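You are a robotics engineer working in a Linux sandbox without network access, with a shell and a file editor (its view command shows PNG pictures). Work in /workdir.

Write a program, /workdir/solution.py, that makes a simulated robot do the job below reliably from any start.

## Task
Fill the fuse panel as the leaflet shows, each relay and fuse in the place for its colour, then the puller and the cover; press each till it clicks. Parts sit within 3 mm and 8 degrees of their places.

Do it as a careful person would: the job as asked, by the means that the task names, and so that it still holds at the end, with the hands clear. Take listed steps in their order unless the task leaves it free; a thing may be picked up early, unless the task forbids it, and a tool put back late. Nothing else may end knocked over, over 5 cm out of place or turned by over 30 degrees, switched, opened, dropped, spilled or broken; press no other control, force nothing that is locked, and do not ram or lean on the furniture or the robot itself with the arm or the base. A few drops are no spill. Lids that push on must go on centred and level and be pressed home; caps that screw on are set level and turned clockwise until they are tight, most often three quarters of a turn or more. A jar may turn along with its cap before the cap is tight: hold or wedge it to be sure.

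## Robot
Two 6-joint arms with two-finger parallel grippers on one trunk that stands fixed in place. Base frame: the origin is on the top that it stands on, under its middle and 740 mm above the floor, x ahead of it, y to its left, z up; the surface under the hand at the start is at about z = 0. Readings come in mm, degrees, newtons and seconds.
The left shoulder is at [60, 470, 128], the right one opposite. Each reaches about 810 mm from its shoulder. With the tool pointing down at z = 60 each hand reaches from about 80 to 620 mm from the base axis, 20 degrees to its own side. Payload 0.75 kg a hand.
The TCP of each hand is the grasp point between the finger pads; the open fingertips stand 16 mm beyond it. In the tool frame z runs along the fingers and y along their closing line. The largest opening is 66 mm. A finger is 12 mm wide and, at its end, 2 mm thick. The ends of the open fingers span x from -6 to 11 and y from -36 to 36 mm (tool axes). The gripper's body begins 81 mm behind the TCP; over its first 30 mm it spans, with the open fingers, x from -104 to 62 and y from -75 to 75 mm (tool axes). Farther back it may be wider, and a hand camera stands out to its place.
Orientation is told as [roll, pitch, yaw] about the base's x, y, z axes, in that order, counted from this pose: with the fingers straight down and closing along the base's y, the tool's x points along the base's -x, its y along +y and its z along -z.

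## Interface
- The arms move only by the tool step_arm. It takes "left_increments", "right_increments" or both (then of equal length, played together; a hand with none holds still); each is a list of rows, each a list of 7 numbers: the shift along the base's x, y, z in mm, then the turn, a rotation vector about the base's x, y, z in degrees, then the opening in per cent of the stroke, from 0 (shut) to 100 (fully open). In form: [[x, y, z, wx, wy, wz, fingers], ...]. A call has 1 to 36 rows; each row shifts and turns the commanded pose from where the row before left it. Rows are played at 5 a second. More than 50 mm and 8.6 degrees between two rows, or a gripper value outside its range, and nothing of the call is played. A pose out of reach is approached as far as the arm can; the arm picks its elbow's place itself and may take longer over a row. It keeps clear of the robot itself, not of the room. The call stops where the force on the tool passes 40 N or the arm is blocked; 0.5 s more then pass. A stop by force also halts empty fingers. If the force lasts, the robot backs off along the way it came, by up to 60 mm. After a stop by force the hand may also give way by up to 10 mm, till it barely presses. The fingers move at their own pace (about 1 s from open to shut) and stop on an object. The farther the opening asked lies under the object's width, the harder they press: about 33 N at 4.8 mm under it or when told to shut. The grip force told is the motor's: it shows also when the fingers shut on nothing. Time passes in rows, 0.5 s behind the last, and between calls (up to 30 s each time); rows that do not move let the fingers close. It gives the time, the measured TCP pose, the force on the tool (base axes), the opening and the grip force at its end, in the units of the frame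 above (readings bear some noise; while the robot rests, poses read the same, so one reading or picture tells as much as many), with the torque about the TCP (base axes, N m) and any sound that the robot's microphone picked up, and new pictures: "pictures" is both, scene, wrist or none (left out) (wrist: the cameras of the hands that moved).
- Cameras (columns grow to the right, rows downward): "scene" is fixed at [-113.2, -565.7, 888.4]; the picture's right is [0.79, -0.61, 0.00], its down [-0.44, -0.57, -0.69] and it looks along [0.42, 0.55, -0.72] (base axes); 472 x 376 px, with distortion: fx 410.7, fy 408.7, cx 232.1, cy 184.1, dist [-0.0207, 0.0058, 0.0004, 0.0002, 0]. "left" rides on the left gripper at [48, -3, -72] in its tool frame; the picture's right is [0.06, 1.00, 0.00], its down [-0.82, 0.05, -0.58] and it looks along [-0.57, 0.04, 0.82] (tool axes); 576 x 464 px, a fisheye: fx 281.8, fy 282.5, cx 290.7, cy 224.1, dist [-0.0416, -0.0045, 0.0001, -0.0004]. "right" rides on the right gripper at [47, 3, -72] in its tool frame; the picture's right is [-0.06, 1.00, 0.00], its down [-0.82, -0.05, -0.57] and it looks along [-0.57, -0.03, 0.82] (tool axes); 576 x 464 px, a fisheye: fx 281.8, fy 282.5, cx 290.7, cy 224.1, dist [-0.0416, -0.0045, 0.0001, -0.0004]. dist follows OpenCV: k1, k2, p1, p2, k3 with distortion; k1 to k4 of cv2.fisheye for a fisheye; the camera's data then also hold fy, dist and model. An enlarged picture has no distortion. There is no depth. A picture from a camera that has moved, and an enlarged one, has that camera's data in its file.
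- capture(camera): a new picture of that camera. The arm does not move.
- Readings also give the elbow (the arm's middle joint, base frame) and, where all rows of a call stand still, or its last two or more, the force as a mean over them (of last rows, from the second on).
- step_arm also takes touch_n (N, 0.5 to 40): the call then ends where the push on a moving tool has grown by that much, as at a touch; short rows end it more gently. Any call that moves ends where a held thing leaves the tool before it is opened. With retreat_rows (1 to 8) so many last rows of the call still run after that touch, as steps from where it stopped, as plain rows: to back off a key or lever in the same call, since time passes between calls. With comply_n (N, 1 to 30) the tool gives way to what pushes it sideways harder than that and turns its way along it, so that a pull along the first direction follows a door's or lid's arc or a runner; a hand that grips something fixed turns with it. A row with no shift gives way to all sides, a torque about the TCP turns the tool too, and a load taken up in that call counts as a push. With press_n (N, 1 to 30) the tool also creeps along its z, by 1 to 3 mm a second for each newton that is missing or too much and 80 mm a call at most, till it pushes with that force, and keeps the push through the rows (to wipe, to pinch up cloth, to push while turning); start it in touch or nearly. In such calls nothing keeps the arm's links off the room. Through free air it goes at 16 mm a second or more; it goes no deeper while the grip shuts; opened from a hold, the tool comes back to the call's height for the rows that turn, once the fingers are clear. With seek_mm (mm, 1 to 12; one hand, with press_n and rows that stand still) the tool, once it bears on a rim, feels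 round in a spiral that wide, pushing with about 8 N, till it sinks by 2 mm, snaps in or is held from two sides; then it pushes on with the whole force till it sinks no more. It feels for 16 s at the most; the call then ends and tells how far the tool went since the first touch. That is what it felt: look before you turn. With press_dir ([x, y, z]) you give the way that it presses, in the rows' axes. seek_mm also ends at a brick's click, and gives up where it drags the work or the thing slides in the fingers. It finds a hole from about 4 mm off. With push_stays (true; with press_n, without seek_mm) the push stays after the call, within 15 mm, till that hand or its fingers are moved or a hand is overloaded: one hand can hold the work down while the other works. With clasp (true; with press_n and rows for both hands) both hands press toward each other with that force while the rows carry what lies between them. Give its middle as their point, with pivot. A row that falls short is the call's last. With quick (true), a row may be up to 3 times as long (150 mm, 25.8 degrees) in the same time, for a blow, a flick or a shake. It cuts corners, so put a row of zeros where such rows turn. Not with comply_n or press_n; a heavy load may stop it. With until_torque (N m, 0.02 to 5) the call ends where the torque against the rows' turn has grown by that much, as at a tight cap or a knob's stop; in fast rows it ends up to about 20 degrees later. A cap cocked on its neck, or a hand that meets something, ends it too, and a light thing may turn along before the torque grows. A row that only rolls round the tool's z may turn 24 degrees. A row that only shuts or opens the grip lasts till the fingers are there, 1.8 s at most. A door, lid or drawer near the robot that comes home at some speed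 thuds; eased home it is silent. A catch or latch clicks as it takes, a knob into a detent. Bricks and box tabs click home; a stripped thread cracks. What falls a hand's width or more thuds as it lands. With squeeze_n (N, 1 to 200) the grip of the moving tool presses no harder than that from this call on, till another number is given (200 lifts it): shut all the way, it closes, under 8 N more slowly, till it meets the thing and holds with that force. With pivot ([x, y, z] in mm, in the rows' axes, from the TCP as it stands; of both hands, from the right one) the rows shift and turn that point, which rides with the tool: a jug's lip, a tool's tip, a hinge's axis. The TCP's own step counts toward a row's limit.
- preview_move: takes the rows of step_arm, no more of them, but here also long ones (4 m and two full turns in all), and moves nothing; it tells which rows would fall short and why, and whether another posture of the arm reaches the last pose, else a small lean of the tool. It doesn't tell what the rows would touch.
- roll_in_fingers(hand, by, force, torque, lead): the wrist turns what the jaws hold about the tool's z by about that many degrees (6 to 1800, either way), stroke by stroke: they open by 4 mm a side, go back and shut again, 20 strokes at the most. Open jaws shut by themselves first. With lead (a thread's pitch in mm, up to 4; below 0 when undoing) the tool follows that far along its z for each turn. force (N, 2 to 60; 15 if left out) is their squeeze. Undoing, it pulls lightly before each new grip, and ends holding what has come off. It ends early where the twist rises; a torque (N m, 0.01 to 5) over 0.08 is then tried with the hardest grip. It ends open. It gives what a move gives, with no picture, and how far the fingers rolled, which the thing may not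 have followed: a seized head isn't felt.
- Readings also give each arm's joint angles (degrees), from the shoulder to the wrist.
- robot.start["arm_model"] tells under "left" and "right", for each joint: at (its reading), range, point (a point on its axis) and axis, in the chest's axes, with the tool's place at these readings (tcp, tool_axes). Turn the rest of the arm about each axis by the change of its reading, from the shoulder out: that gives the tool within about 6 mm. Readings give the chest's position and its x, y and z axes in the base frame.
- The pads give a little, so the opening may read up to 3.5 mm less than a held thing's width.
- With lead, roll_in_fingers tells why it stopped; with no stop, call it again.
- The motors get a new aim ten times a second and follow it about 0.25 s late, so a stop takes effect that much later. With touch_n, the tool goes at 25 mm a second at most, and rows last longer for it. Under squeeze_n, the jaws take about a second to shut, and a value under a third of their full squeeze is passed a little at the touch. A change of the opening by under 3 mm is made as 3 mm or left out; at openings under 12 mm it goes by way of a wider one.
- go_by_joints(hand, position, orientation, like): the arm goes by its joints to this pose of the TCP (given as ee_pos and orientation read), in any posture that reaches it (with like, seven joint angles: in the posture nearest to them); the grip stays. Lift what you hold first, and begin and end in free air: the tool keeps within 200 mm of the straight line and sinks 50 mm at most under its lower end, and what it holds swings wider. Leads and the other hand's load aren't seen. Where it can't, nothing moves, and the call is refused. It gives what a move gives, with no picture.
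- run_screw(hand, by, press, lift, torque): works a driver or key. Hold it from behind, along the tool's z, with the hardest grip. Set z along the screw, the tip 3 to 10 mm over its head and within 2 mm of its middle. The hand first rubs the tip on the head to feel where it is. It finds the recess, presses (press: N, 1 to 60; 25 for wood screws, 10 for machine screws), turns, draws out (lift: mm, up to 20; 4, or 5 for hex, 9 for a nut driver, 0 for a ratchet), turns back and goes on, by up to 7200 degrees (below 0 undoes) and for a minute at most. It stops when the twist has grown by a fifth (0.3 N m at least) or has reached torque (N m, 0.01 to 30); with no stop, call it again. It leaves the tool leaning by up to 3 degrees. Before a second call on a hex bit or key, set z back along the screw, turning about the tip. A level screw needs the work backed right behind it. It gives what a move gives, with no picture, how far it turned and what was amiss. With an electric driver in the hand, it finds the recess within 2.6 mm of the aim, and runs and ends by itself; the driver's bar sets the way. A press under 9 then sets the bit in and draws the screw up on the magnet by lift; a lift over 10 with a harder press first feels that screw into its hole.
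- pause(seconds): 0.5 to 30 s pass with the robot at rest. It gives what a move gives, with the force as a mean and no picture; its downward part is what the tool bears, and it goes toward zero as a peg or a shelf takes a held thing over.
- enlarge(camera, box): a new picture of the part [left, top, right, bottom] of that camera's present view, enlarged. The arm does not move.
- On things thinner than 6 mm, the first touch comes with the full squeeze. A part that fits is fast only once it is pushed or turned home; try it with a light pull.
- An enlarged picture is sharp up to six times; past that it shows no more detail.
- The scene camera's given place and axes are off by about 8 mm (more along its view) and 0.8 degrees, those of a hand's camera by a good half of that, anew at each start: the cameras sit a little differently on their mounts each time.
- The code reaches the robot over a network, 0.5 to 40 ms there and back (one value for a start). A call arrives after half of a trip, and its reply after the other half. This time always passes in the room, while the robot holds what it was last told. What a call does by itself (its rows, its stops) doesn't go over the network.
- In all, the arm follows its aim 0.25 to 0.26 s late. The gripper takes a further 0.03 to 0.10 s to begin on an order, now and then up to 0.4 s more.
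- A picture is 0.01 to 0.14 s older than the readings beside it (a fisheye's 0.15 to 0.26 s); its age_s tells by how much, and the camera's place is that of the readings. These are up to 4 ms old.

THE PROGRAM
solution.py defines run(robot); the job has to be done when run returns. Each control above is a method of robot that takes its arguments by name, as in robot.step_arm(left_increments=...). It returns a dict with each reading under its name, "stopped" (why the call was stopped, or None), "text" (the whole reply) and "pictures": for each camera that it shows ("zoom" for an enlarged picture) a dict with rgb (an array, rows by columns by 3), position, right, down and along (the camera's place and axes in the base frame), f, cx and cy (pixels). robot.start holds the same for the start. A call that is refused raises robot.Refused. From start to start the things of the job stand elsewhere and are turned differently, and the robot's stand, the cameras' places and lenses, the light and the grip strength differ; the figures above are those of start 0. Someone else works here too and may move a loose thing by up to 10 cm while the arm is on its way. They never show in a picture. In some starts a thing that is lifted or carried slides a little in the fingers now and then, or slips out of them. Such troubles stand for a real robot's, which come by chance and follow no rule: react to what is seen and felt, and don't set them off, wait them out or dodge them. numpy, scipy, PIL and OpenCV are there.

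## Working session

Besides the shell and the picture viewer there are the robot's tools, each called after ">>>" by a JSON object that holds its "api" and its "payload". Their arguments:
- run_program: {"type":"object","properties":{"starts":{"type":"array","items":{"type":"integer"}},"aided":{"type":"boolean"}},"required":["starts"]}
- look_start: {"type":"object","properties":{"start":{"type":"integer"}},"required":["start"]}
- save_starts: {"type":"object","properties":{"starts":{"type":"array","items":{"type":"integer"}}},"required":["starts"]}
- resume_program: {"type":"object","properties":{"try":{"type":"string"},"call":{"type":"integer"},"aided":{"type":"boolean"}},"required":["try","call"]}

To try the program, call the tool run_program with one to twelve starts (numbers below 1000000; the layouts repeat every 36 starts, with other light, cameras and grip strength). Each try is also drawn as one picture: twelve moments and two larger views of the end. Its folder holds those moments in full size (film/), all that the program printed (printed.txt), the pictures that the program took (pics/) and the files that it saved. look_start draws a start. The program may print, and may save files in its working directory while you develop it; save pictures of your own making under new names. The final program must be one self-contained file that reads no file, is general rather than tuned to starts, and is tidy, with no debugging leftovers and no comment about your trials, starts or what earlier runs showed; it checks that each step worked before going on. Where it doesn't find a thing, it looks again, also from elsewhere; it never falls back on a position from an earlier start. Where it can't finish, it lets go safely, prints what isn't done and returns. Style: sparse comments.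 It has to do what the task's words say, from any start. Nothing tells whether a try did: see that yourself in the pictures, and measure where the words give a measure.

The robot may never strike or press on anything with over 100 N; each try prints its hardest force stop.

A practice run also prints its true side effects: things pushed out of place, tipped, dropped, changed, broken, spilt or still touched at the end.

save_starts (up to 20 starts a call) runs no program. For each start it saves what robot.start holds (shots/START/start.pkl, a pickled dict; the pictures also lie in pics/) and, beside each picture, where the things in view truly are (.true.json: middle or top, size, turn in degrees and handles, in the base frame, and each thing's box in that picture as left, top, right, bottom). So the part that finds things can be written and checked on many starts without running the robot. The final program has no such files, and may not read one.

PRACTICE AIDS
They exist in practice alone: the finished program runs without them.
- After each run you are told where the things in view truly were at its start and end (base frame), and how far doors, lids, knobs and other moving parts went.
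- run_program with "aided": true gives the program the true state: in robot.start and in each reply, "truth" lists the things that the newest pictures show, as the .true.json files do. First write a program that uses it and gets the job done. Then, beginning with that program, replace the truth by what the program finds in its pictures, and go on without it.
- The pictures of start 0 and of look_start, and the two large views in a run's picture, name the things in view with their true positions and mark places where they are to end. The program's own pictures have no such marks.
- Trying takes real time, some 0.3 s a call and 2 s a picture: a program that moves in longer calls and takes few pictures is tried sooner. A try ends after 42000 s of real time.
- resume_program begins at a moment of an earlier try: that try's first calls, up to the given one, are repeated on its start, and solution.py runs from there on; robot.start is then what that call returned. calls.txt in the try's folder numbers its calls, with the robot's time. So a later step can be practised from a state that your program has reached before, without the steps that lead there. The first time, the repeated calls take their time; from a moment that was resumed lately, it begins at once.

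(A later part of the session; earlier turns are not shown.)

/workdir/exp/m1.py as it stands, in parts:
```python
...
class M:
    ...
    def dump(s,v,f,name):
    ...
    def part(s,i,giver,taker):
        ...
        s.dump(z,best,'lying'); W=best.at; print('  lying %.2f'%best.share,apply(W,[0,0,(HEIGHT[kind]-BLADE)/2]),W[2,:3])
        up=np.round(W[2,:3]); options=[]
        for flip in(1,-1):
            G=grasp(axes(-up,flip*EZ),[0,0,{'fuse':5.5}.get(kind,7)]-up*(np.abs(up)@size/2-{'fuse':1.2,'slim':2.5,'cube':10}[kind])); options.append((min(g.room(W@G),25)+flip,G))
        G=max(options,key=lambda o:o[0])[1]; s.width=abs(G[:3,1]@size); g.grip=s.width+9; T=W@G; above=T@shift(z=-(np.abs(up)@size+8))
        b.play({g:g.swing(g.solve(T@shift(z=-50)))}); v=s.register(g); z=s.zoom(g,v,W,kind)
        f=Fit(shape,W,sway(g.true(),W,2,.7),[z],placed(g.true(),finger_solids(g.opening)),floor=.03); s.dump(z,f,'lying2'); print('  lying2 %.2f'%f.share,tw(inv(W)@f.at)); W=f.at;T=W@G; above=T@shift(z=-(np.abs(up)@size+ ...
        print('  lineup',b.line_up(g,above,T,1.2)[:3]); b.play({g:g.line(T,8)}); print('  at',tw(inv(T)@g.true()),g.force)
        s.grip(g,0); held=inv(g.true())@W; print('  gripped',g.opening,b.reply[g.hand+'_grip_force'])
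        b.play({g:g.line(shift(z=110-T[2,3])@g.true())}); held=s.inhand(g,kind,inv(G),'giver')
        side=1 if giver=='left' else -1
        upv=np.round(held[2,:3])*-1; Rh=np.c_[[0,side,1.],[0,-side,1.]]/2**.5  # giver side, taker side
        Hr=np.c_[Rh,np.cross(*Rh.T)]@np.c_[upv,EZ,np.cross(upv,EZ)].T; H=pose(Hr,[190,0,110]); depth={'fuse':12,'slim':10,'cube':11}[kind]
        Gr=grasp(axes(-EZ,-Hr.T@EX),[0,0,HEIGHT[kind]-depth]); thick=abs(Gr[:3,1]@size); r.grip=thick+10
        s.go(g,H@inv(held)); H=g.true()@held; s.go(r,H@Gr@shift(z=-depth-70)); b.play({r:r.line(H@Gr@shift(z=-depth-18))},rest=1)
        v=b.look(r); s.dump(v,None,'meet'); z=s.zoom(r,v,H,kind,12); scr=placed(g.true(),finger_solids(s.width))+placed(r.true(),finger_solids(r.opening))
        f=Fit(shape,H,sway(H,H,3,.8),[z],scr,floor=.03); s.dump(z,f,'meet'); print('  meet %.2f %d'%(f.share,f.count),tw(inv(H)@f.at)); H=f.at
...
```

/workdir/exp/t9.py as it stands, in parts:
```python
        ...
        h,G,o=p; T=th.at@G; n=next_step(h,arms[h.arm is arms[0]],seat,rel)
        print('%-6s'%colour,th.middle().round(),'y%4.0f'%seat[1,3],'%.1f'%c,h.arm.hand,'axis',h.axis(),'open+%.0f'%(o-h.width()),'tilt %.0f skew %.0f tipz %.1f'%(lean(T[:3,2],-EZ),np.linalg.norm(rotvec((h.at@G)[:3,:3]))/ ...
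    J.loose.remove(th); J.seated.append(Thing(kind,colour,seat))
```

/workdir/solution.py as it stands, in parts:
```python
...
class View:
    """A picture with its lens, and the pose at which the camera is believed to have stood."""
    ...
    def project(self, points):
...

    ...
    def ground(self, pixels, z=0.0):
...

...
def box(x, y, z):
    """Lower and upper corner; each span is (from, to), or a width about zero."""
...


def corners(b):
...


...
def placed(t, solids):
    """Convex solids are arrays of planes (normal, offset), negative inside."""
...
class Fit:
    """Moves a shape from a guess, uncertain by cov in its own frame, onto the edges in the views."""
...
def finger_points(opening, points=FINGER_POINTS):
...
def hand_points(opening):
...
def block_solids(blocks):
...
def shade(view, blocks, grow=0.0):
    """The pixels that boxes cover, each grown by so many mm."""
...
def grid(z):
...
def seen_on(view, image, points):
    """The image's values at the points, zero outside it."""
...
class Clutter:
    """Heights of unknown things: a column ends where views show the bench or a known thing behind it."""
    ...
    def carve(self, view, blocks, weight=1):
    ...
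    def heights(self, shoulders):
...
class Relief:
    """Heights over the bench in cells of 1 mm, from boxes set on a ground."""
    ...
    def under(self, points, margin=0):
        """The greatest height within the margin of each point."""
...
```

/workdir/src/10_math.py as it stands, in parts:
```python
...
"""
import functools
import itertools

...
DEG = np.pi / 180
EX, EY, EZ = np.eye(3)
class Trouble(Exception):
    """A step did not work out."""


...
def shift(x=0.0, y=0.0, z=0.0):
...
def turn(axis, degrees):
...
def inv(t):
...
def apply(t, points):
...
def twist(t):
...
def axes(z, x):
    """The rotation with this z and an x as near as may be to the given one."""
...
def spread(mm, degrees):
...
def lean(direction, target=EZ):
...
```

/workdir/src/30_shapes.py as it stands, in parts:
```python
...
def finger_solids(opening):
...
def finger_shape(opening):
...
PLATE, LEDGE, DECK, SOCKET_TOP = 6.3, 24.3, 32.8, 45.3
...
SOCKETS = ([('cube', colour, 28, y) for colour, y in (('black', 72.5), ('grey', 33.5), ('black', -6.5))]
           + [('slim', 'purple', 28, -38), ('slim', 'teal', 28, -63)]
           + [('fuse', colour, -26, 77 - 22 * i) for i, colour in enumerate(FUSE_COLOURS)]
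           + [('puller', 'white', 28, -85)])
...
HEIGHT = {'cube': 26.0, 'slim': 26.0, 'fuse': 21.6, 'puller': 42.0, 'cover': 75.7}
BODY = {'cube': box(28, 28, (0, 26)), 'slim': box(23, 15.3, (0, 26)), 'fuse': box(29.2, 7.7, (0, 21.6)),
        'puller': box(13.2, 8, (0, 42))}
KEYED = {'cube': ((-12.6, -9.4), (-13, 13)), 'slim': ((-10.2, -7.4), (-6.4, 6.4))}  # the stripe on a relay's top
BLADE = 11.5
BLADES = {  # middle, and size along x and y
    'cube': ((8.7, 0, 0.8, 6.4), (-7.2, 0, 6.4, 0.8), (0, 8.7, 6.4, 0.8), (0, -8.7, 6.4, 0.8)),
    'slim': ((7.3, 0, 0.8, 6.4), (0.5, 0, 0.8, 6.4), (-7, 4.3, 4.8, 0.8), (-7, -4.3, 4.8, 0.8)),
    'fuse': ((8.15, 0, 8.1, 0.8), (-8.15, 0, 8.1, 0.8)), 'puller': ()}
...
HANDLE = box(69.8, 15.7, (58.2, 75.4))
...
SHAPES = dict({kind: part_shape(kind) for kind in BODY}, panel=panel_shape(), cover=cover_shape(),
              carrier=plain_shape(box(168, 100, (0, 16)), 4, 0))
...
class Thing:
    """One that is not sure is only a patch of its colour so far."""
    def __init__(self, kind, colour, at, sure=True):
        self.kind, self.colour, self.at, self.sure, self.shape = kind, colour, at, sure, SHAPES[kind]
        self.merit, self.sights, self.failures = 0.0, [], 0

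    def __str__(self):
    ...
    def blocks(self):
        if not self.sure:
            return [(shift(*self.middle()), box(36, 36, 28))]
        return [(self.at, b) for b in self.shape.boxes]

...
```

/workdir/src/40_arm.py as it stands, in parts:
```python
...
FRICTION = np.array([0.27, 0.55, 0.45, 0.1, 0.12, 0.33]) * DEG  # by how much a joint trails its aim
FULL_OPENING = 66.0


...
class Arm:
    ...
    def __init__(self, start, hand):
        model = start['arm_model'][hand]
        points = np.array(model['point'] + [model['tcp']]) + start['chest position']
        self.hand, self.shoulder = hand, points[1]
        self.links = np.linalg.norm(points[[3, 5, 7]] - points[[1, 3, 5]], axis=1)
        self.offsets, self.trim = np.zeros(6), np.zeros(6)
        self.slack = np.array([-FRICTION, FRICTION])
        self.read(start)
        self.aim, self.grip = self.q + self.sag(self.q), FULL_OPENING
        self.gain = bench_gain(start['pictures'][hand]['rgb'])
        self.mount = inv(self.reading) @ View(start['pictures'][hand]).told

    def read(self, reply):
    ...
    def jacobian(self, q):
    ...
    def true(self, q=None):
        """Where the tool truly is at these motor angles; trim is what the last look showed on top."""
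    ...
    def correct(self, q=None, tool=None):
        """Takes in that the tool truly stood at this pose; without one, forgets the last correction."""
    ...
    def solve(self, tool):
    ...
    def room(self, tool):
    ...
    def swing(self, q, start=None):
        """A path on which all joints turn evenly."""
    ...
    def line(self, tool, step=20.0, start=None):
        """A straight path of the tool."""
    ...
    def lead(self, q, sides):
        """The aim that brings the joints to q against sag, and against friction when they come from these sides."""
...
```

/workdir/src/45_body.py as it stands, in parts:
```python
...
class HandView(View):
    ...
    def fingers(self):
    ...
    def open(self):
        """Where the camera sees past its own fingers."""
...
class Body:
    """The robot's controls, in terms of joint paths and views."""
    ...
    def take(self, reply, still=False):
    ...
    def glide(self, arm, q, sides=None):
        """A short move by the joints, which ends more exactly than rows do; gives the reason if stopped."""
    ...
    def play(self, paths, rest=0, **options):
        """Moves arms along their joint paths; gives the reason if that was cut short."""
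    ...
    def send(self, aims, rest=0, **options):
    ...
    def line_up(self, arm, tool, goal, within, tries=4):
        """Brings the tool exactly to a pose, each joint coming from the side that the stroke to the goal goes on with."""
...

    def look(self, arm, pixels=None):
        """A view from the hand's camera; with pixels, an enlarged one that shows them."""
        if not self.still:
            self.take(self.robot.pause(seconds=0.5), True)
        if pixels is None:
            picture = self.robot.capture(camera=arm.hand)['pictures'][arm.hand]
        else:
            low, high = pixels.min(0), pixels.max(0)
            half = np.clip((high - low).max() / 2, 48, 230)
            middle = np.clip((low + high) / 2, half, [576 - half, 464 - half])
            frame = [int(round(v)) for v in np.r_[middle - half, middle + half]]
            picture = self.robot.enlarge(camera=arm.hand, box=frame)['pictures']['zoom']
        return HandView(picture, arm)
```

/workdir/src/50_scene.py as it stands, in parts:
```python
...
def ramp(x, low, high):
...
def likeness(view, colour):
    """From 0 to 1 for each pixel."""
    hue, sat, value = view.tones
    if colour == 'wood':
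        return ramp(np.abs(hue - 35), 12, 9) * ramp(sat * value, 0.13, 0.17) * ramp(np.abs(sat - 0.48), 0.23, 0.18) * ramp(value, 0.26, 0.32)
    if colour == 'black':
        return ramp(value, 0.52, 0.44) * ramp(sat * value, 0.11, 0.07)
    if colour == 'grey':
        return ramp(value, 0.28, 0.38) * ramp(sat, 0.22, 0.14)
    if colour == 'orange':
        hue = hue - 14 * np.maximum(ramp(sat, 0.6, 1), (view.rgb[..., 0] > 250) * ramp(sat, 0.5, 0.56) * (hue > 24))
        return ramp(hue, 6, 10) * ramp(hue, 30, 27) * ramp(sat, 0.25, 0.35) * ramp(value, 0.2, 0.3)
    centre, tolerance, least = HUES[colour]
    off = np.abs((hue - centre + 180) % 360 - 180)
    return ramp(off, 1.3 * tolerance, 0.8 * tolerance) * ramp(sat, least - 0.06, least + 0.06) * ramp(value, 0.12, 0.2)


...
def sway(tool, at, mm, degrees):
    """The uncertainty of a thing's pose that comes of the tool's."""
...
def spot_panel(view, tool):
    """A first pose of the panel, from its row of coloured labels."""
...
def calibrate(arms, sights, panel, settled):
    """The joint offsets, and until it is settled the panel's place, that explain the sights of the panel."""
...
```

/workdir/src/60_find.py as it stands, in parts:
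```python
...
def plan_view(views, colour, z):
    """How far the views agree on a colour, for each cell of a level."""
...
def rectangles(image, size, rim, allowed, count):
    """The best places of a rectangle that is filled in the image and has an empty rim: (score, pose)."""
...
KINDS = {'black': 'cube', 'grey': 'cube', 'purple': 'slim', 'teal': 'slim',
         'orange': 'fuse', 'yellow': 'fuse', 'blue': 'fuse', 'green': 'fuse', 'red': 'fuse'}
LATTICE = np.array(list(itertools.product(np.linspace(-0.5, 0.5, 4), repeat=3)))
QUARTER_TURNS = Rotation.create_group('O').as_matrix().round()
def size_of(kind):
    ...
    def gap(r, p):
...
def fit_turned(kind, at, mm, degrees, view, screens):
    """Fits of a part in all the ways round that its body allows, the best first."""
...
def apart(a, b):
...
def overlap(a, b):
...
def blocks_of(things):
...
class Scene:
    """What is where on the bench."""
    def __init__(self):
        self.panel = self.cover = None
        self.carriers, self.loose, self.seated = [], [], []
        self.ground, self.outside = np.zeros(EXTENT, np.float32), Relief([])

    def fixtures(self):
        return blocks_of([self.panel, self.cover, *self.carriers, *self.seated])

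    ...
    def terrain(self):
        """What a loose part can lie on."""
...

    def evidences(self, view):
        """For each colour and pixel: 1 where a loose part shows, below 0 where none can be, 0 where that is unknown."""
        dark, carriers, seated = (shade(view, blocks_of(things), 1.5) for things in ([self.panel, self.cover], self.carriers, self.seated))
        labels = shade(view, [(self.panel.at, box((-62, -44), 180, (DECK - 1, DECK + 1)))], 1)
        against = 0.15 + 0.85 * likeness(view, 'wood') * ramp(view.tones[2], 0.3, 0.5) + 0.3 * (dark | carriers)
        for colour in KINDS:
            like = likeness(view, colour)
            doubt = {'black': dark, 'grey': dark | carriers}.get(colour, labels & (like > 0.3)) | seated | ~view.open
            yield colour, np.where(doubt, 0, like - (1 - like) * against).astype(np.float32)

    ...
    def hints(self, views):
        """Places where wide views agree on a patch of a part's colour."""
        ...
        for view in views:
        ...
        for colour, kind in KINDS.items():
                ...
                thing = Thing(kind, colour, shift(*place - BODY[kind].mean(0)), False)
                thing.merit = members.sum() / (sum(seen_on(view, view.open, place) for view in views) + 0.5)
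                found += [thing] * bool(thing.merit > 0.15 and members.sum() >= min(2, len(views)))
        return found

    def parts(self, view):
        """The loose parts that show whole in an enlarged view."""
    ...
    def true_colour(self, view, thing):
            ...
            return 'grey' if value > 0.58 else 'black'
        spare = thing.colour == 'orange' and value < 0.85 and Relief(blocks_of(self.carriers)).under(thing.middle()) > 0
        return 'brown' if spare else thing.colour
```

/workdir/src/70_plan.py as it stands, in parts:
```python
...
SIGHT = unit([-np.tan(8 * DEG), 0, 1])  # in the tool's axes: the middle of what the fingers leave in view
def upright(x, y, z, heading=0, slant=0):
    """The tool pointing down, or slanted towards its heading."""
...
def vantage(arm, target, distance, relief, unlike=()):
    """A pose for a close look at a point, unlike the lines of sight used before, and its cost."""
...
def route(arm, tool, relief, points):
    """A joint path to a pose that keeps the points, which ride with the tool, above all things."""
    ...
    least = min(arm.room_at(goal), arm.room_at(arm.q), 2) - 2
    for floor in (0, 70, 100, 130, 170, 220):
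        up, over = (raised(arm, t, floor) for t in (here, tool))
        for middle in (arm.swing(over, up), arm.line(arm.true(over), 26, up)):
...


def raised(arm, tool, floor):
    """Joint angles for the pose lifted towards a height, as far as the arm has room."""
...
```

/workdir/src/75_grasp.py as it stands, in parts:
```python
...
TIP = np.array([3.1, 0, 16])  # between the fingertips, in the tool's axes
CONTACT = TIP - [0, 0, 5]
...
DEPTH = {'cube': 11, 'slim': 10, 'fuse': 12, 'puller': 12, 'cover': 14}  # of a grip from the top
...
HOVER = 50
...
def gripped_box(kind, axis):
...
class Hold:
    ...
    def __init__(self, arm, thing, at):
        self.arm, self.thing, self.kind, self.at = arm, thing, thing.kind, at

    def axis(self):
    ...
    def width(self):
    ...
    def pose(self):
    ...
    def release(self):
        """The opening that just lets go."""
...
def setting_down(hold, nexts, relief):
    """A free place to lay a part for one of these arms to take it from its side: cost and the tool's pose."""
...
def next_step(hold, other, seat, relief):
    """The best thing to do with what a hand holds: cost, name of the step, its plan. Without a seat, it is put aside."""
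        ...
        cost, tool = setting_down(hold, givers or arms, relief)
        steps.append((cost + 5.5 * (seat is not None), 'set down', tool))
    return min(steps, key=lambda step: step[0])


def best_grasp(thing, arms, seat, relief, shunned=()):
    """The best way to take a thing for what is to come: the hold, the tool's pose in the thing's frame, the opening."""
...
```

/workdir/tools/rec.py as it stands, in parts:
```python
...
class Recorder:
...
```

```bash
cd /workdir; python3 - <<'E'
p='/workdir/src/30_shapes.py'; s=open(p).read()
s=s.replace("box(36, 36, 28))]","box(36, 36, HEIGHT[self.kind] + 4))]")
s=s.replace("        self.merit, self.sights, self.failures = 0.0, [], 0\n","        self.merit, self.fresh, self.sights, self.shunned = 0.0, False, [], []\n")
open(p,'w').write(s)

p='/workdir/src/40_arm.py'; s=open(p).read()
s=s.replace("""        self.mount = inv(self.reading) @ View(start['pictures'][hand]).told
""","""        self.lens = View(start['pictures'][hand])
        self.mount = inv(self.reading) @ self.lens.told
""")
s=s.replace("FULL_OPENING = 66.0\n","STIFFNESS = np.array([43, 265, 227, 10.4, 37, 10.4]) * 1000  # N mm a radian\nFULL_OPENING = 66.0\n")
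open(p,'w').write(s)

p='/workdir/src/45_body.py'; s=open(p).read()
a=s.index("    def look(self, arm, pixels=None):")
s=s[:a]+'''    def push(self, arm, q, force):
        """Leans the aim down from q by what the joints give under this force."""
        return self.send({arm: [arm.lead(q, 0) - force * arm.jacobian(q)[2] / STIFFNESS]}, rest=1)

    def grip(self, arm, opening, **options):
        arm.grip = opening
        self.take(self.robot.step_arm(**{arm.hand + '_increments': [[0] * 6 + [100 * opening / FULL_OPENING]]}, **options), True)

    def look(self, arm, points=None):
        """A view from the hand's camera; with points, an enlarged one that shows them."""
        if not self.still:
            self.take(self.robot.pause(seconds=0.5), True)
        if points is None:
            return HandView(self.robot.capture(camera=arm.hand)['pictures'][arm.hand], arm)
        arm.lens.at = arm.true() @ arm.mount
        pixels = arm.lens.project(points)
        low, high = pixels.min(0), pixels.max(0)
        half = np.clip((high - low).max() / 2, 48, 230)
        middle = np.clip((low + high) / 2, half, arm.lens.size - half)
        frame = [int(round(v)) for v in np.r_[middle - half, middle + half]]
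        return HandView(self.robot.enlarge(camera=arm.hand, box=frame)['pictures']['zoom'], arm)
'''
open(p,'w').write(s)

p='/workdir/src/70_plan.py'; s=open(p).read()
s=s.replace("""    for floor in (0, 70, 100, 130, 170, 220):
""","""    for floor in (0, 70, 110, 140, 180, 220)[2 * (np.linalg.norm((tool - here)[:2, 3]) > 70):]:
""")
open(p,'w').write(s)

p='/workdir/src/60_find.py'; s=open(p).read()
s=s.replace("""'green': 'fuse', 'red': 'fuse'}
""","""'green': 'fuse', 'red': 'fuse', 'white': 'puller'}
PULLER_SLOT = shift(55.5, -26.5, 4)  # in its carrier
""")
s=s.replace("""        dark, carriers, seated = (shade(view, blocks_of(things), 1.5) for things in ([self.panel, self.cover], self.carriers, self.seated))
""","""        dark, carriers = (shade(view, blocks_of(things), 1.5) for things in ([self.panel, self.cover, *self.seated], self.carriers))
""")
s=s.replace("""        for colour in KINDS:
            like = likeness(view, colour)
            doubt = {'black': dark, 'grey': dark | carriers}.get(colour, labels & (like > 0.3)) | seated | ~view.open
""","""        for colour in self.colours():
            like = likeness(view, colour)
            seated = shade(view, blocks_of(thing for thing in self.seated if thing.colour == colour or colour == 'white'), 2)
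            doubt = {'black': dark, 'grey': dark | carriers, 'white': carriers | labels}.get(colour, labels & (like > 0.3))
            doubt = doubt | seated | ~view.open
""")
s=s.replace("""    def fixtures(self):""","""    def colours(self):
        \"\"\"Those still to be found; a stray puller is only told from the rest once they are gone.\"\"\"
        return {colour for _, colour, _, _ in SOCKETS[len(self.seated):-1]} or {'white'}

    def fixtures(self):""")
s=s.replace("""                thing.merit = members.sum() / (sum(seen_on(view, view.open, place) for view in views) + 0.5)
""","""                thing.merit = members.sum() / (sum(seen_on(view, view.open, place) for view in views) + 0.5)
                thing.colour = 'brown' if colour == 'orange' and self.on_carrier(place) else colour
""")
s=s.replace("""        spare = thing.colour == 'orange' and value < 0.85 and Relief(blocks_of(self.carriers)).under(thing.middle()) > 0
        return 'brown' if spare else thing.colour
""","""        return 'brown' if thing.colour == 'orange' and value < 0.85 and self.on_carrier(thing.middle()) else thing.colour

    def on_carrier(self, place):
        return any((np.abs(apply(inv(thing.at), place)[:2]) < thing.shape.boxes[0][1, :2]).all() for thing in self.carriers)

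    def pullers(self, views, slots):
        \"\"\"How well a puller standing at each of these poses fits the views.\"\"\"
        found = []
        for at in slots:
            screens = block_solids([(at, box(60, 60, (-4, 11.5)))]) + views[0].fingers() * (len(views) == 1)
            fit = Fit(SHAPES['puller'], at, spread([3.5, 3.5, 1], [1, 1, 3]), views, screens, floor=0.03)
            found.append(Thing('puller', 'white', fit.at, len(views) == 1 and fit.share > 0.72 and fit.count > 45))
            found[-1].merit = fit.share
        return found

    def update(self, close, wide):
        \"\"\"Takes in a close look: what it shows replaces what was thought to be there.\"\"\"
        def in_view(thing):
            return seen_on(close, close.open, thing.middle() + corners(box(30, 30, 0))).all()

        slots = [thing.at for thing in self.loose if thing.kind == 'puller' and self.on_carrier(thing.middle()) and in_view(thing)]
        found = self.parts(close) + [thing for thing in self.pullers([close], slots) if thing.merit > 0.5]
        wood = likeness(close, 'wood')
        for old in list(self.loose):
            heirs = [new for new in found if overlap(new, old) or (new.colour == old.colour and apart(new, old) < 22)]
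            if heirs:
                new = min(heirs, key=lambda thing: apart(thing, old) - 10 * (thing.colour == old.colour))
                if old.sure and old.fresh and old.merit > new.merit + 0.05 and new.colour == old.colour:
                    found.remove(new)
                    continue
                new.sights, new.shunned = max(new.sights, old.sights, key=len), old.shunned
                self.loose.remove(old)
            elif in_view(old):
                old.sure, old.merit = False, old.merit / 2
                bare = seen_on(close, wood, old.middle() + LATTICE * [16, 16, 0]).mean() > 0.85
                if bare or old.merit < 0.1 or old.kind == 'puller':
                    self.loose.remove(old)
        for thing in found:
            thing.fresh = True
        self.loose += found
        wanted = [colour for _, colour, _, _ in SOCKETS[len(self.seated):]]
        for thing in self.hints([wide]):
            known = sum(other.colour == thing.colour and other.merit > 0.3 for other in self.loose)
            if known < wanted.count(thing.colour) and not in_view(thing) and all(apart(thing, other) > 22 for other in self.loose):
                thing.merit = 0.3
                self.loose.append(thing)
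""")
open(p,'w').write(s)

p='/workdir/src/50_scene.py'; s=open(p).read()
s=s.replace("""    if colour == 'orange':
""","""    if colour == 'white':
        return ramp(value, 0.55, 0.65) * ramp(sat, 0.28, 0.2)
    if colour == 'orange':
""")
open(p,'w').write(s)
E
cat > src/80_job.py <<'E'


# ---------------------------------------------------------------- getting about and looking

SURVEY = (  # x, y, z, heading, slant of the left and the right hand
    ((360, 470, 280, 10, -10), (360, -150, 250, 15, -3)), ((170, 310, 280, 0, -15), (170, -90, 280, -5, -10)),
    ((380, 330, 280, 25, -10), (260, -220, 280, 0, -10)), ((360, 150, 250, -15, -3), (170, -310, 280, 0, -15)),
    ((170, 90, 280, 5, -10), (380, -330, 280, -25, -10)))


class Explorer:
    """Moves the hands through free air and keeps the scene up to date."""

    def __init__(self, robot):
        self.body, self.scene = Body(robot), Scene()
        self.arms, self.sights, self.hold, self.surveys = self.body.arms, [], None, 0
        for arm in self.arms:
            view = HandView(robot.start['pictures'][arm.hand], arm)
            view.at = arm.mount
            fit = Fit(finger_shape(FULL_OPENING), np.eye(4), sway(arm.mount, np.eye(4), [3, 3, 5], [.3, .3, .5]), [view], floor=0.03)
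            if fit.share > 0.6:
                arm.mount = inv(fit.at) @ arm.mount
            self.body.glide(arm, arm.q)

    def other(self, arm):
        return self.arms[arm is self.arms[0]]

    def holds(self, arm):
        return self.hold is not None and self.hold.arm is arm

    def move(self, arm, path, rest=0):
        stopped = self.body.play({arm: path}, rest)
        if self.holds(arm) and arm.opening < 3:
            raise Trouble(f'the {self.hold.thing} slipped out of the {arm.hand} hand')
        if stopped:
            raise Trouble(f'the {arm.hand} hand was stopped: {stopped}')

    def go(self, arm, tool, rest=0):
        """To a pose in free air, above whatever lies between."""
        points = hand_points(max(arm.grip, arm.opening))
        if self.holds(arm):
            points = np.r_[points, self.hold.points()]
        self.move(arm, route(arm, tool, self.scene.relief(), points), rest)

    def lift(self, arm, by, rest=0):
        self.move(arm, arm.line(arm.true(raised(arm, arm.true(), arm.true()[2, 3] + by)), 14), rest)

    def park(self, arm):
        arm.correct()
        tool = upright(260, np.sign(arm.shoulder[1]) * 330, 200)
        if np.linalg.norm(arm.true()[:3, 3] - tool[:3, 3]) > 25:
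            self.go(arm, tool)

    def sight(self, view, guess, cov, least=300):
        """Fits the panel in a view; if that is good, keeps it for the calibration and gives the panel's seeming pose."""
        screens = view.fingers() + block_solids(blocks_of(self.scene.seated))
        if self.holds(view.arm):
            screens += placed(view.tool() @ self.hold.at, self.hold.thing.shape.solids)
        fit = Fit(SHAPES['panel'], guess, cov, [view], screens)
        if fit.share < 0.66 or fit.count < least:
            return None
        if fit.count >= 300:
            self.sights.append((view.arm, view.q, inv(fit.at) @ view.tool(), fit.cov))
        return fit.at

    def register(self, view, mm=3.0, degrees=0.8):
        """Corrects the view and its arm by the panel, if enough of that shows."""
        arm, tool, panel = view.arm, view.tool(), self.scene.panel.at
        seen = self.sight(view, panel, sway(tool, panel, mm, degrees), 120)
        if seen is not None:
            arm.correct(view.q, panel @ inv(seen) @ tool)
            view.at = arm.true(view.q) @ arm.mount
        return seen is not None

    def survey(self):
        """Looks over the whole bench, from other places each time."""
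        body, scene, views = self.body, self.scene, []
        if self.surveys > 4:
            raise Unfinished('not all things are to be found')
        aside = np.array([[0, 0, 0, 0, 0], [-25, 20, -20, 20, 12], [-15, -25, -35, -20, 5]][self.surveys % 3])
        self.surveys += 1
        for arm in self.arms:
            if scene.panel:
                self.park(arm)
            arm.grip = FULL_OPENING
        body.play({arm: arm.line(shift(z=np.clip(240 - arm.true()[2, 3], 0, 60)) @ arm.true()) for arm in self.arms})
        for pair in SURVEY:
            body.play({arm: arm.swing(arm.solve(upright(*p + aside))) for arm, p in zip(self.arms, pair)}, rest=1)
            views += [body.look(arm) for arm in self.arms]
        if scene.panel is None:
            views += self.find_panel(views)
        for view in views:
            view.at = view.arm.true(view.q) @ view.arm.mount
        scene.map(views, [arm.shoulder for arm in self.arms])
        for arm in self.arms:
            self.park(arm)

    def find_panel(self, views):
        """Places the panel and calibrates both arms on it; gives the further views that this took."""
        def spot(view):
            guess = spot_panel(view, view.tool())
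            return guess and self.sight(view, *guess)

        found = [at for at in map(spot, views) if at is not None]
        if not found:
            raise Trouble('the panel is not in sight')
        level = pose(axes(EZ, found[0][:3, 0]), found[0][:3, 3] * [1, 1, 0])
        panel, more = calibrate(self.arms, self.sights, level, False), []
        for arm, side in zip(self.arms, (1, -1)):
            other = self.other(arm)
            self.body.play({other: other.swing(other.solve(upright(260, -side * 330, 250)))})
            for dx, heading, slant in ((-70, -40 * side, 10), (10, 10 * side, -5), (-30, -80 * side, 5)):
                tools = [upright(panel[0, 3] + dx, panel[1, 3] + side * dy, 175, heading, slant) for dy in range(20, 250, 20)]
                tools = [tool for tool in tools if arm.room(tool) > 6]
                if tools:
                    self.body.play({arm: arm.swing(arm.solve(tools[0]))}, rest=1)
                    more.append(self.body.look(arm))
                    self.sight(more[-1], panel, sway(more[-1].tool(), panel, 5, 1.5))
        self.scene.panel = Thing('panel', 'black', calibrate(self.arms, self.sights, panel, False))
        return more

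    def examine(self, thing):
        """Looks closely at a thing and what lies around it, from a new side."""
        scene, cover = self.scene, thing.kind == 'cover'
        place, relief = thing.middle() + [0, 0, 35 * cover], scene.relief(thing)
        options = [(arm, *vantage(arm, place, 250 if cover else 200, relief, thing.sights)) for arm in self.arms]
        arm, tool, _ = min(options, key=lambda option: option[2] + np.linalg.norm(option[0].shoulder - place) / 200)
        thing.sights.append(tool[:3, :3] @ SIGHT)
        self.park(self.other(arm))
        arm.correct()
        arm.grip = FULL_OPENING
        self.go(arm, tool, rest=1)
        wide = self.body.look(arm)
        self.register(wide)
        if cover:
            fit = Fit(thing.shape, thing.at, spread([5, 5, 2], [0.7, 0.7, 3]), [wide], wide.fingers(), floor=0.025)
            thing.at, thing.merit, thing.fresh = pose(axes(EZ, fit.at[:3, 0]), fit.at[:3, 3] * [1, 1, 0]), fit.share, fit.share > 0.65
        else:
            scene.update(self.body.look(arm, place + corners(box(115, 115, 10))), wide)

    def locate(self, kind, colour, seat):
        """A loose thing of this colour that has just been seen well."""
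        def doubt(thing):
            trouble = len(thing.shunned) + len(thing.sights) * (not thing.sure)
            return trouble - 2 * thing.fresh * thing.sure - 4 * min(thing.merit, 0.55) + thing.middle()[1] * seat[1, 3] / 1e5

        for _ in range(30):
            things = [thing for thing in (self.scene.cover, *self.scene.loose) if thing and thing.colour == colour]
            things = [thing for thing in things if len(thing.sights) < 3 or (thing.sure and kind != 'cover') or thing.merit > 0.5]
            if not things:
                self.survey()
                continue
            thing = min(things, key=doubt)
            if thing.fresh and (thing.sure or len(thing.sights) >= 3):
                thing.sure = True
                return thing
            self.examine(thing)
        raise Trouble(f'the {colour} {kind} is not to be made out')
E
cat > src/90_work.py <<'E'


# ---------------------------------------------------------------- the work

TRAVEL = {'cube': BLADE, 'slim': BLADE, 'fuse': BLADE, 'puller': 12.0, 'cover': DECK - LEDGE}  # from the mouth to the seat
SEAT_Z = {'cube': SOCKET_TOP, 'slim': SOCKET_TOP, 'fuse': SOCKET_TOP, 'puller': SOCKET_TOP - 12, 'cover': LEDGE}


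def around(at, kind, margin):
    """Points for an enlarged view of a part, or of the cover's handle."""
    b = HANDLE if kind == 'cover' else gripped_box(kind, 2 * bool(BLADES[kind]))
    return apply(at, corners(b + [[-margin], [margin]]))


def stripe_turn(view, kind, at):
    """The turn about its axis that brings a relay's stripe to where it shows, and how plain that is."""
    band = np.array([[np.mean(KEYED[kind][0]), y, HEIGHT[kind]] for y in np.linspace(*KEYED[kind][1], 15)[1:-1]])
    top = LATTICE * size_of(kind) * [0.8, 0.8, 0] + [0, 0, HEIGHT[kind]]
    plain = np.median(seen_on(view, view.smooth.mean(-1), apply(at, top)))
    angles = range(0, 360, 90 if kind == 'cube' else 180)
    marks = [np.percentile(np.abs(np.log((seen_on(view, view.smooth.mean(-1), apply(at @ turn(EZ, a), band)) + 9) / (plain + 9))), 25)
             for a in angles]
    return angles[np.argmax(marks)], max(marks) - sorted(marks)[-2]


class Fitter(Explorer):
    def install(self, kind, colour, x, y):
        """Brings a thing of this colour into its seat."""
        seat = self.scene.panel.at @ shift(x, y, SEAT_Z[kind])
        for thing in self.scene.loose:
            thing.fresh, thing.sights = False, []
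        for _ in range(16):
            try:
                if self.bring(self.locate(kind, colour, seat), seat):
                    self.scene.seated.append(Thing(kind, colour, seat))
                    return
            except Trouble as trouble:
                print(f'{colour} {kind}: {trouble}')
                self.recover()
        raise Unfinished(f'the {colour} {kind} would not go in')

    def bring(self, thing, seat):
        """Takes a thing as far towards its seat as one go allows; tells whether it is in."""
        plan = None if self.lies_on(thing) else best_grasp(thing, self.arms, seat, self.scene.relief(thing), thing.shunned)[1]
        if plan is None:
            thing, seat, plan = self.make_room(thing)
            if plan is None:
                return False
        self.pick(thing, *plan)
        for _ in range(6):
            hold = self.hold
            cost, step, plan = next_step(hold, self.other(hold.arm), seat, self.scene.relief())
            if cost == np.inf:
                break
            if step == 'set down':
                self.set_down(plan)
                return False
            if step == 'hand over':
                self.hand_over(*plan)
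            else:
                hold.at = plan
                if self.plug_in(seat):
                    return True
        raise Trouble('it sits badly in the fingers')

    def lies_on(self, thing):
        """The loose parts that lie on this one."""
        points = apply(thing.at, BODY[thing.kind].mean(0) + 0.8 * LATTICE * size_of(thing.kind)) if thing.kind in BODY else None
        return [other for other in self.scene.loose if points is not None and other is not thing and other.sure
                and apart(other, thing) < 40 and other.middle()[2] > thing.middle()[2]
                and Relief(other.blocks()).gap(points) < 0]

    def make_room(self, thing):
        """Looks again at what hems a thing in; gives a neighbour to put aside, and the plan to take it."""
        near = sorted((other for other in self.scene.loose if other is not thing and apart(other, thing) < 60),
                      key=lambda other: (other not in self.lies_on(thing), apart(other, thing)))
        for other in near:
            if not other.sure and len(other.sights) < 2:
                self.examine(other)
                return thing, None, None
            if not other.sure:
                self.scene.loose.remove(other)
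                return thing, None, None
            if other.colour not in ('brown', 'white'):
                plan = best_grasp(other, self.arms, None, self.scene.relief(other), other.shunned)[1]
                if plan:
                    return other, None, plan
        thing.fresh = False
        thing.shunned.append(np.zeros((4, 4)))
        raise Trouble('there is no way to take it')

    # ---- taking and laying down

    def pick(self, thing, hold, grip, opening):
        body, arm, kind = self.body, hold.arm, thing.kind
        self.park(self.other(arm))
        thing.fresh, arm.grip = False, opening
        self.go(arm, thing.at @ grip @ shift(z=-HOVER), rest=1)
        view = body.look(arm, around(thing.at, kind, 9))
        level = np.abs(thing.at[2, :3]).max() > 0.998
        cov = sway(shift(*thing.middle() + [0, 0, 40 * (kind == 'cover')]), thing.at, 2.5, [0.7, 0.7, 3] if level else 4)
        screens = view.fingers() + block_solids(blocks_of([*self.scene.carriers, *self.scene.seated]))
        fit = Fit(thing.shape, thing.at, cov, [view], screens, floor=0.03)
        tool = fit.at @ grip
        if fit.share < min(0.7, thing.merit - 0.12) or np.linalg.norm((tool - thing.at @ grip)[:3, 3]) > 11:
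            thing.sure = kind == 'cover'
            raise Trouble('it does not lie as expected')
        thing.shunned.append(tool)
        thing.at, relief = fit.at, self.scene.relief()
        ways = [tool @ shift(z=-back) for back in (14, 20, 28, 36)]
        above = next((way for way in ways if relief.gap(apply(way, finger_points(opening)), 7) > 4), ways[-1])
        body.line_up(arm, above, tool, 1.2, 3)
        self.move(arm, arm.line(tool, 8))
        body.grip(arm, 0, squeeze_n=12 if hold.axis() == 2 else 200)
        if not -4.5 < arm.opening - hold.width() < 4:
            body.grip(arm, max(opening, arm.opening + 6))
            self.move(arm, arm.line(above))
            raise Trouble('the fingers missed it')
        self.scene.forget(thing)
        self.hold, hold.origin = hold, tool
        self.lift(arm, 45, rest=1)
        self.look_in_hand(doubtful=True)

    def look_in_hand(self, doubtful=False):
        """Finds how the thing sits between the fingers; gives by how many mm and degrees that has changed."""
        hold = self.hold
        arm, kind, before = hold.arm, hold.kind, hold.at
        view = self.body.look(arm, None if kind == 'cover' else around(hold.pose(), kind, 9))
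        view.at, screens, fits = arm.mount, finger_solids(arm.opening), []
        for wide in (1, 2.5):
            cov = sway(shift(*CONTACT), before, [2 * wide, 0.7, 2 * wide], [2, 4 * wide, 2])
            fits.append(Fit(hold.thing.shape, before, cov, [view], screens, floor=0.03))
            if doubtful and kind in BODY and fits[-1].share > 0.4:
                fits += fit_turned(kind, fits[-1].at, 1, 2, view, screens)[:1]
            fit = max(fits, key=lambda f: f.support + 4 * (f.at[:3, 2] @ before[:3, 2] > 0.7))
            if fit.share > 0.75:
                break
        if fit.share < 0.5:
            raise Trouble('it is not to be made out between the fingers')
        hold.at = fit.at
        if kind in KEYED and lean(hold.at[:3, 2], -EZ) < 35:
            angle, plainness = stripe_turn(view, kind, hold.at)
            hold.at = hold.at @ turn(EZ, angle * (plainness > 0.1))
        change = twist(inv(before) @ hold.at)
        return np.linalg.norm(change[:3]) + np.linalg.norm(change[3:]) / DEG

    def set_down(self, tool):
        hold, arm = self.hold, self.hold.arm
        self.park(self.other(arm))
        self.go(arm, shift(z=30) @ tool)
        self.move(arm, arm.line(tool, 8))
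        self.hold = None
        self.body.grip(arm, hold.width() + 9)
        thing = hold.thing
        thing.at, thing.fresh, thing.merit, thing.sights, thing.shunned = tool @ hold.at, True, 0.9, [], thing.shunned[:-1]
        self.scene.remember(thing)
        self.move(arm, arm.line(arm.true() @ shift(z=-40)))

    def hand_over(self, place, taken):
        body, hold = self.body, self.hold
        giver, taker, depth = hold.arm, taken.arm, DEPTH[hold.kind]
        giver.correct()
        self.go(giver, place @ inv(hold.at), rest=1)
        if self.look_in_hand() > 7:
            return
        place, taker.grip = hold.pose(), taken.width() + 10
        tool = place @ inv(taken.at)
        self.go(taker, tool @ shift(z=-depth - 65))
        self.move(taker, taker.line(tool @ shift(z=-depth - 18)), rest=1)
        view = body.look(taker, around(place, hold.kind, 12))
        screens = view.fingers() + placed(giver.true(), finger_solids(giver.opening))
        fit = Fit(hold.thing.shape, place, spread([3, 3, 1.5], 1), [view], screens, floor=0.03)
        if fit.share > 0.55:
            tool = fit.at @ inv(taken.at)
        body.line_up(taker, tool @ shift(z=-depth - 7), tool, 1.2, 3)
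        self.move(taker, taker.line(tool, 8))
        body.grip(taker, 0, squeeze_n=200)
        if -4.5 < taker.opening - taken.width() < 3:
            self.hold, taken.origin = taken, None
            done = giver
        else:
            done = taker
        body.grip(done, (hold if done is giver else taken).width() + 10)
        self.move(done, done.line(done.true() @ shift(z=-65)))
        self.park(done)
        self.look_in_hand()

    # ---- plugging in

    def plug_in(self, seat):
        """Lowers the held thing into its seat and presses it home; tells whether it got in."""
        body, hold = self.body, self.hold
        arm, travel = hold.arm, TRAVEL[hold.kind]

        def at(height):
            return seat @ shift(z=height) @ inv(hold.at)

        def height():
            return (inv(seat) @ hold.pose())[2, 3]

        self.park(self.other(arm))
        arm.correct()
        self.go(arm, at(travel + 16), rest=1)
        if self.look_in_hand() > 12:
            return False
        self.register(body.look(arm))
        for _ in range(2):
            body.line_up(arm, at(travel + 4), at(travel - 5), 0.8)
            self.register(body.look(arm), 1.5, 0.4)
            if np.linalg.norm((inv(seat) @ hold.pose())[:2, 3]) < 1:
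                break
        else:
            body.line_up(arm, at(travel + 4), at(travel - 5), 0.8)
        body.heard.clear()
        self.move(arm, np.r_[arm.line(at(travel - 5), 4), arm.line(at(0), 4, arm.solve(at(travel - 5)))], rest=1)
        for force in (6, 12, 19, 26, 32):
            if body.heard or height() < -3 or (force > 12 and height() > travel - 3.5) or body.push(arm, arm.solve(at(0)), force):
                break
        entered = body.heard or height() < travel - 3.5
        body.push(arm, arm.q, 0)
        if not entered:
            self.move(arm, arm.line(at(travel + 16)), rest=1)
            return False
        self.hold = None
        body.grip(arm, hold.release())
        self.lift(arm, 32)
        return bool(body.heard) or self.press_home(arm, hold.thing, seat)

    def press_home(self, arm, thing, seat):
        """Presses on the thing's top with shut fingers until it clicks."""
        body = self.body
        r = axes(-EZ, arm.true()[:3, 0]) if arm.room(pose(axes(-EZ, arm.true()[:3, 0]), arm.true()[:3, 3])) > 2 else arm.true()[:3, :3]
        tool = pose(r, apply(seat, [0, 0, HEIGHT[thing.kind]]) - r @ TIP)
        body.grip(arm, 0)
        body.line_up(arm, shift(z=12) @ tool, tool, 1)
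        body.play({arm: arm.line(shift(z=2) @ tool, 4)})
        for force in (12, 20, 26, 32, 37, 44, 52):
            if body.heard or body.push(arm, arm.solve(tool), force):
                break
        body.push(arm, arm.q, 0)
        self.lift(arm, 30)
        if not body.heard:
            thing.at, thing.sure = seat, False
            self.scene.remember(thing)
            raise Trouble('it did not click')
        return True

    # ---- when something goes wrong

    def recover(self):
        """Frees both hands and brings them clear."""
        hold = self.hold
        for arm in self.arms:
            if not self.holds(arm) and lean(arm.true()[:3, 2], -EZ) > 25:
                self.body.play({arm: arm.line(arm.true() @ shift(z=-40))})
        if hold and hold.arm.opening > 3:
            try:
                self.lift(hold.arm, 40)
                tool = setting_down(hold, self.arms, self.scene.relief())[1] if hold.kind in BODY else None
                self.set_down(next(t for t in (tool, hold.origin, upright(190, 0, 35)) if t is not None))
                hold.thing.fresh = False
            except Trouble as trouble:
                print(trouble)
        if self.hold:
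            self.hold, thing = None, hold.thing
            self.body.grip(hold.arm, hold.width() + 10)
            place = hold.pose()[:3, 3] * [1, 1, 0]
            thing.at = shift(*place + self.scene.terrain().under(place) * EZ) @ (thing.at if thing.kind == 'cover' else np.eye(4))
            thing.sure, thing.fresh, thing.merit, thing.sights = thing.kind == 'cover', False, 0.6, []
            self.scene.remember(thing)
        for arm in self.arms:
            self.body.play({arm: arm.line(arm.true(raised(arm, arm.true(), 110)))})


def run(robot):
    fitter, todo = Fitter(robot), [*SOCKETS, ('cover', 'clear', 0, 0)]
    try:
        while fitter.scene.panel is None:
            with contextlib.suppress(Trouble):
                fitter.survey()
        while todo:
            fitter.install(*todo[0])
            del todo[0]
    except Unfinished as reason:
        print(f'Giving up: {reason}. Not done:', ', '.join(f'{colour} {kind}' for kind, colour, _, _ in todo))
    for arm in fitter.arms:
        with contextlib.suppress(Trouble):
            fitter.park(arm)
E
python3 - <<'E'
p='/workdir/src/10_math.py'; s=open(p).read()
s=s.replace("import functools\n","import contextlib\nimport functools\n")
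s=s.replace('''    """A step did not work out."""
''','''    """A step did not work out and may be tried again."""


class Unfinished(Exception):
    """The job cannot be finished."""
''')
open(p,'w').write(s)
p='/workdir/src/60_find.py'; s=open(p).read()
s=s.replace("""    def evidences(self, view):""","""    def forget(self, thing):
        if thing is self.cover:
            self.cover = None
        else:
            self.loose.remove(thing)

    def remember(self, thing):
        if thing.kind == 'cover':
            self.cover = thing
        else:
            self.loose.append(thing)

    def map(self, views, shoulders):
        \"\"\"Finds all but the panel anew in wide views.\"\"\"
        cells = grid(0)
        allowed = (Relief(self.panel.blocks()).under(cells, 20) == 0) & (cells[..., 0] > 120) & (cells[..., 0] < 580)
        self.carriers = [Thing('carrier', 'grey', Fit(SHAPES['carrier'], at, spread([3, 3, 0.3], [0.1, 0.1, 2]), views).at)
                         for score, at in rectangles(plan_view(views, 'grey', 16), (168, 100), 12, allowed, 2) if score > 0.55]
        covers = [(score, Fit(SHAPES['cover'], at, spread([4, 4, 0.5], [0.1, 0.1, 4]), views, floor=0.025))
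                  for score, at in rectangles(plan_view(views, 'black', 70), (70, 16), 14, allowed, 4)]
        score, fit = max(covers, key=lambda found: found[0] + found[1].share)
        self.cover = Thing('cover', 'clear', fit.at) if score + fit.share > 0.85 else None
        clutter = Clutter()
        for view in views:
            clutter.carve(view, self.fixtures())
        self.ground, taken = clutter.heights(shoulders)
        self.outside = Relief([], taken)
        slots = [carrier.at @ turn(EZ, angle) @ PULLER_SLOT for carrier in self.carriers for angle in (0, 180)]
        self.loose = self.hints(views) + self.pullers(views, slots) * (len(self.seated) < len(SOCKETS))

    def evidences(self, view):""")
open(p,'w').write(s)
p='/workdir/src/75_grasp.py'; s=open(p).read()
s=s.replace("""        self.arm, self.thing, self.kind, self.at = arm, thing, thing.kind, at
""","""        self.arm, self.thing, self.kind, self.at, self.origin = arm, thing, thing.kind, at, None
""")
open(p,'w').write(s)
E
cat > tools/trace.py <<'E'


# ---- development tracing
np.set_printoptions(precision=1, suppress=True, linewidth=200)
_T = dict(robot=None, k=0, f=None, fits=[])
def tw(t): return twist(t) * [1, 1, 1, 1 / DEG, 1 / DEG, 1 / DEG]
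def log(*a):
    print('[%d]' % _T['robot'].n, *a, file=_T['f'], flush=True)
def _snap(view, fits, name):
    im = cv2.cvtColor(view.rgb, cv2.COLOR_RGB2BGR).copy()
    for f in fits:
        if hasattr(f, 'seen'):
            for u, g in zip(f.seen['u'], f.seen['good']): cv2.circle(im, tuple(np.rint(u * 16).astype(int)), 12, (0, 255, 0) if g else (255, 0, 255), -1, cv2.LINE_AA, 4)
    cv2.putText(im, '%d %s' % (_T['robot'].n, name), (4, 18), 0, .6, (0, 255, 255), 1, cv2.LINE_AA)
    cv2.imwrite('t%04d_%s.jpg' % (_T['robot'].n, name.split()[0]), im)
_fit_init = Fit.__init__
def _fit(self, shape, guess, cov, views, *a, **k):
    _fit_init(self, shape, guess, cov, views, *a, **k)
    import sys
    who = sys._getframe(1).f_code.co_name
    if who in ('pick', 'look_in_hand', 'hand_over', 'sight', 'examine', 'pullers', 'check_seat') and len(views) == 1 and _T['f']:
        log('    fit', who, views[0].arm.hand, '%.2f n%d' % (self.share, self.count), tw(inv(guess) @ self.at)); _snap(views[0], [self], '%s %.2f' % (who, self.share))
Fit.__init__ = _fit
def _wrap(cls, name, before=None, after=None):
    f = getattr(cls, name)
    def g(self, *a, **k):
        if before: before(self, *a, **k)
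        try: r = f(self, *a, **k)
        except Trouble as e:
            if name in ('bring', 'locate'): log('TROUBLE', e)
            raise
        if after: after(self, r, *a, **k)
        return r
    setattr(cls, name, g)
def _things(L): return ' '.join('%s%s%s%.2f' % (t.colour, '' if t.sure else '?', t.middle().round().astype(int).tolist(), t.merit) for t in L)
def _save(self, *a, **k):
    lens = [a.lens for a in self.arms]
    _pickle.dump(dict(scene=self.scene, arms=self.arms, sights=self.sights, surveys=self.surveys, reply={k: v for k, v in self.body.reply.items() if k != 'pictures'}, n=_T['robot'].n), open('state%02d.pkl' % len(self.scene.seated), 'wb'))
Scene.__getstate__ = lambda s: dict(s.__dict__, ground=s.ground.astype(np.uint16), outside=s.outside.z.astype(np.uint8))
def _sets(s, d): s.__dict__.update(d); s.ground = s.ground.astype(np.float32); s.outside = Relief([], s.outside.astype(np.float32))
Scene.__setstate__ = _sets
_wrap(Fitter, 'install', lambda s, *a: log('INSTALL', len(s.scene.seated), a, 't=%.0f real=%.0f wait=%.0f' % (s.body.reply['clock'], _time.time() - _T['robot'].t0, _T['robot'].spent)))
_wrap(Fitter, 'bring'); _wrap(Fitter, 'locate')
_wrap(Explorer, 'survey', None, lambda s, r: log('survey', len(s.sights), tw(s.scene.panel.at), [a.offsets / DEG for a in s.arms], 'carriers', [c.at[:2, 3] for c in s.scene.carriers], 'cover', s.scene.cover and tw(s.scene.cover.at), _things(s.scene.loose)))
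_wrap(Explorer, 'examine', lambda s, t: log('  examine', _things([t])))
def _upd(s, r, close, wide):
    L = [t for t in s.loose if t.fresh or not t.sure and t.merit == 0.3]; log('    seen', _things(L))
    _snap(close, [Fit(t.shape, t.at, spread(.01, .01), [close], searches=0) for t in L], 'close')
_wrap(Scene, 'update', None, _upd)
_wrap(Fitter, 'pick', lambda s, t, h, g, o: log('  pick', _things([t]), h.arm.hand, 'axis', h.axis(), 'open+%.0f' % (o - h.width()), 'tilt %.0f skew %.0f' % (lean((t.at @ g)[:3, 2], -EZ), np.linalg.norm(tw(h.at @ g)[3:]))))
_wrap(Fitter, 'hand_over', lambda s, p, t: log('  hand over at', p[:3, 3]))
_wrap(Fitter, 'set_down', lambda s, t: log('  set down', t[:3, 3]))
def _plug(s, seat): _T['seat'] = seat; _T['hold'] = s.hold; log('  plug in', s.hold.arm.hand, 'axis', s.hold.axis(), 'depth %.1f' % (HEIGHT[s.hold.kind] - apply(inv(s.hold.at), TIP)[2]), 'yaw %.0f' % lean((seat @ inv(s.hold.at))[:3, 0], -EX))
_wrap(Fitter, 'plug_in', _plug, lambda s, r, *a: log('  plugged', r))
_wrap(Fitter, 'press_home', lambda s, *a: log('  press home'))
_wrap(Fitter, 'recover', lambda s: log('  recover'))
_wrap(Body, 'push', None, lambda s, r, arm, q, F: log('    push', F, tw(inv(_T['seat']) @ _T['hold'].pose()), arm.force, s.heard, r or ''))
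_wrap(Body, 'line_up', None, lambda s, r, *a, **k: log('    line_up', r[:3]))
_wrap(Body, 'grip', None, lambda s, r, arm, o, **k: log('    grip', arm.hand, '%.1f' % o, arm.opening, s.reply[arm.hand + '_grip_force'], arm.force) if o == 0 else None)
_wrap(Body, 'send', None, lambda s, r, *a, **k: r and log('    STOPPED', r))
_st = stripe_turn
def stripe_turn(*a):
    r = _st(*a); log('    stripe', r[0], '%.2f' % r[1]); return r
_run = run
def run(robot):
    _T['robot'] = robot = Recorder(robot); _T['f'] = open('trace.txt', 'w')
    try: _run(robot)
    finally: log('END real=%.0f' % (_time.time() - robot.t0))
E
tools/build.sh tools/rec.py tools/trace.py
python3 -m pyflakes solution.py 2>/dev/null | head; df -h /workdir | tail -1; du -sh runs
```

```text
2147 solution.py
/dev/vda        252G  2.7G   79G   4% /
1.3G	runs
```

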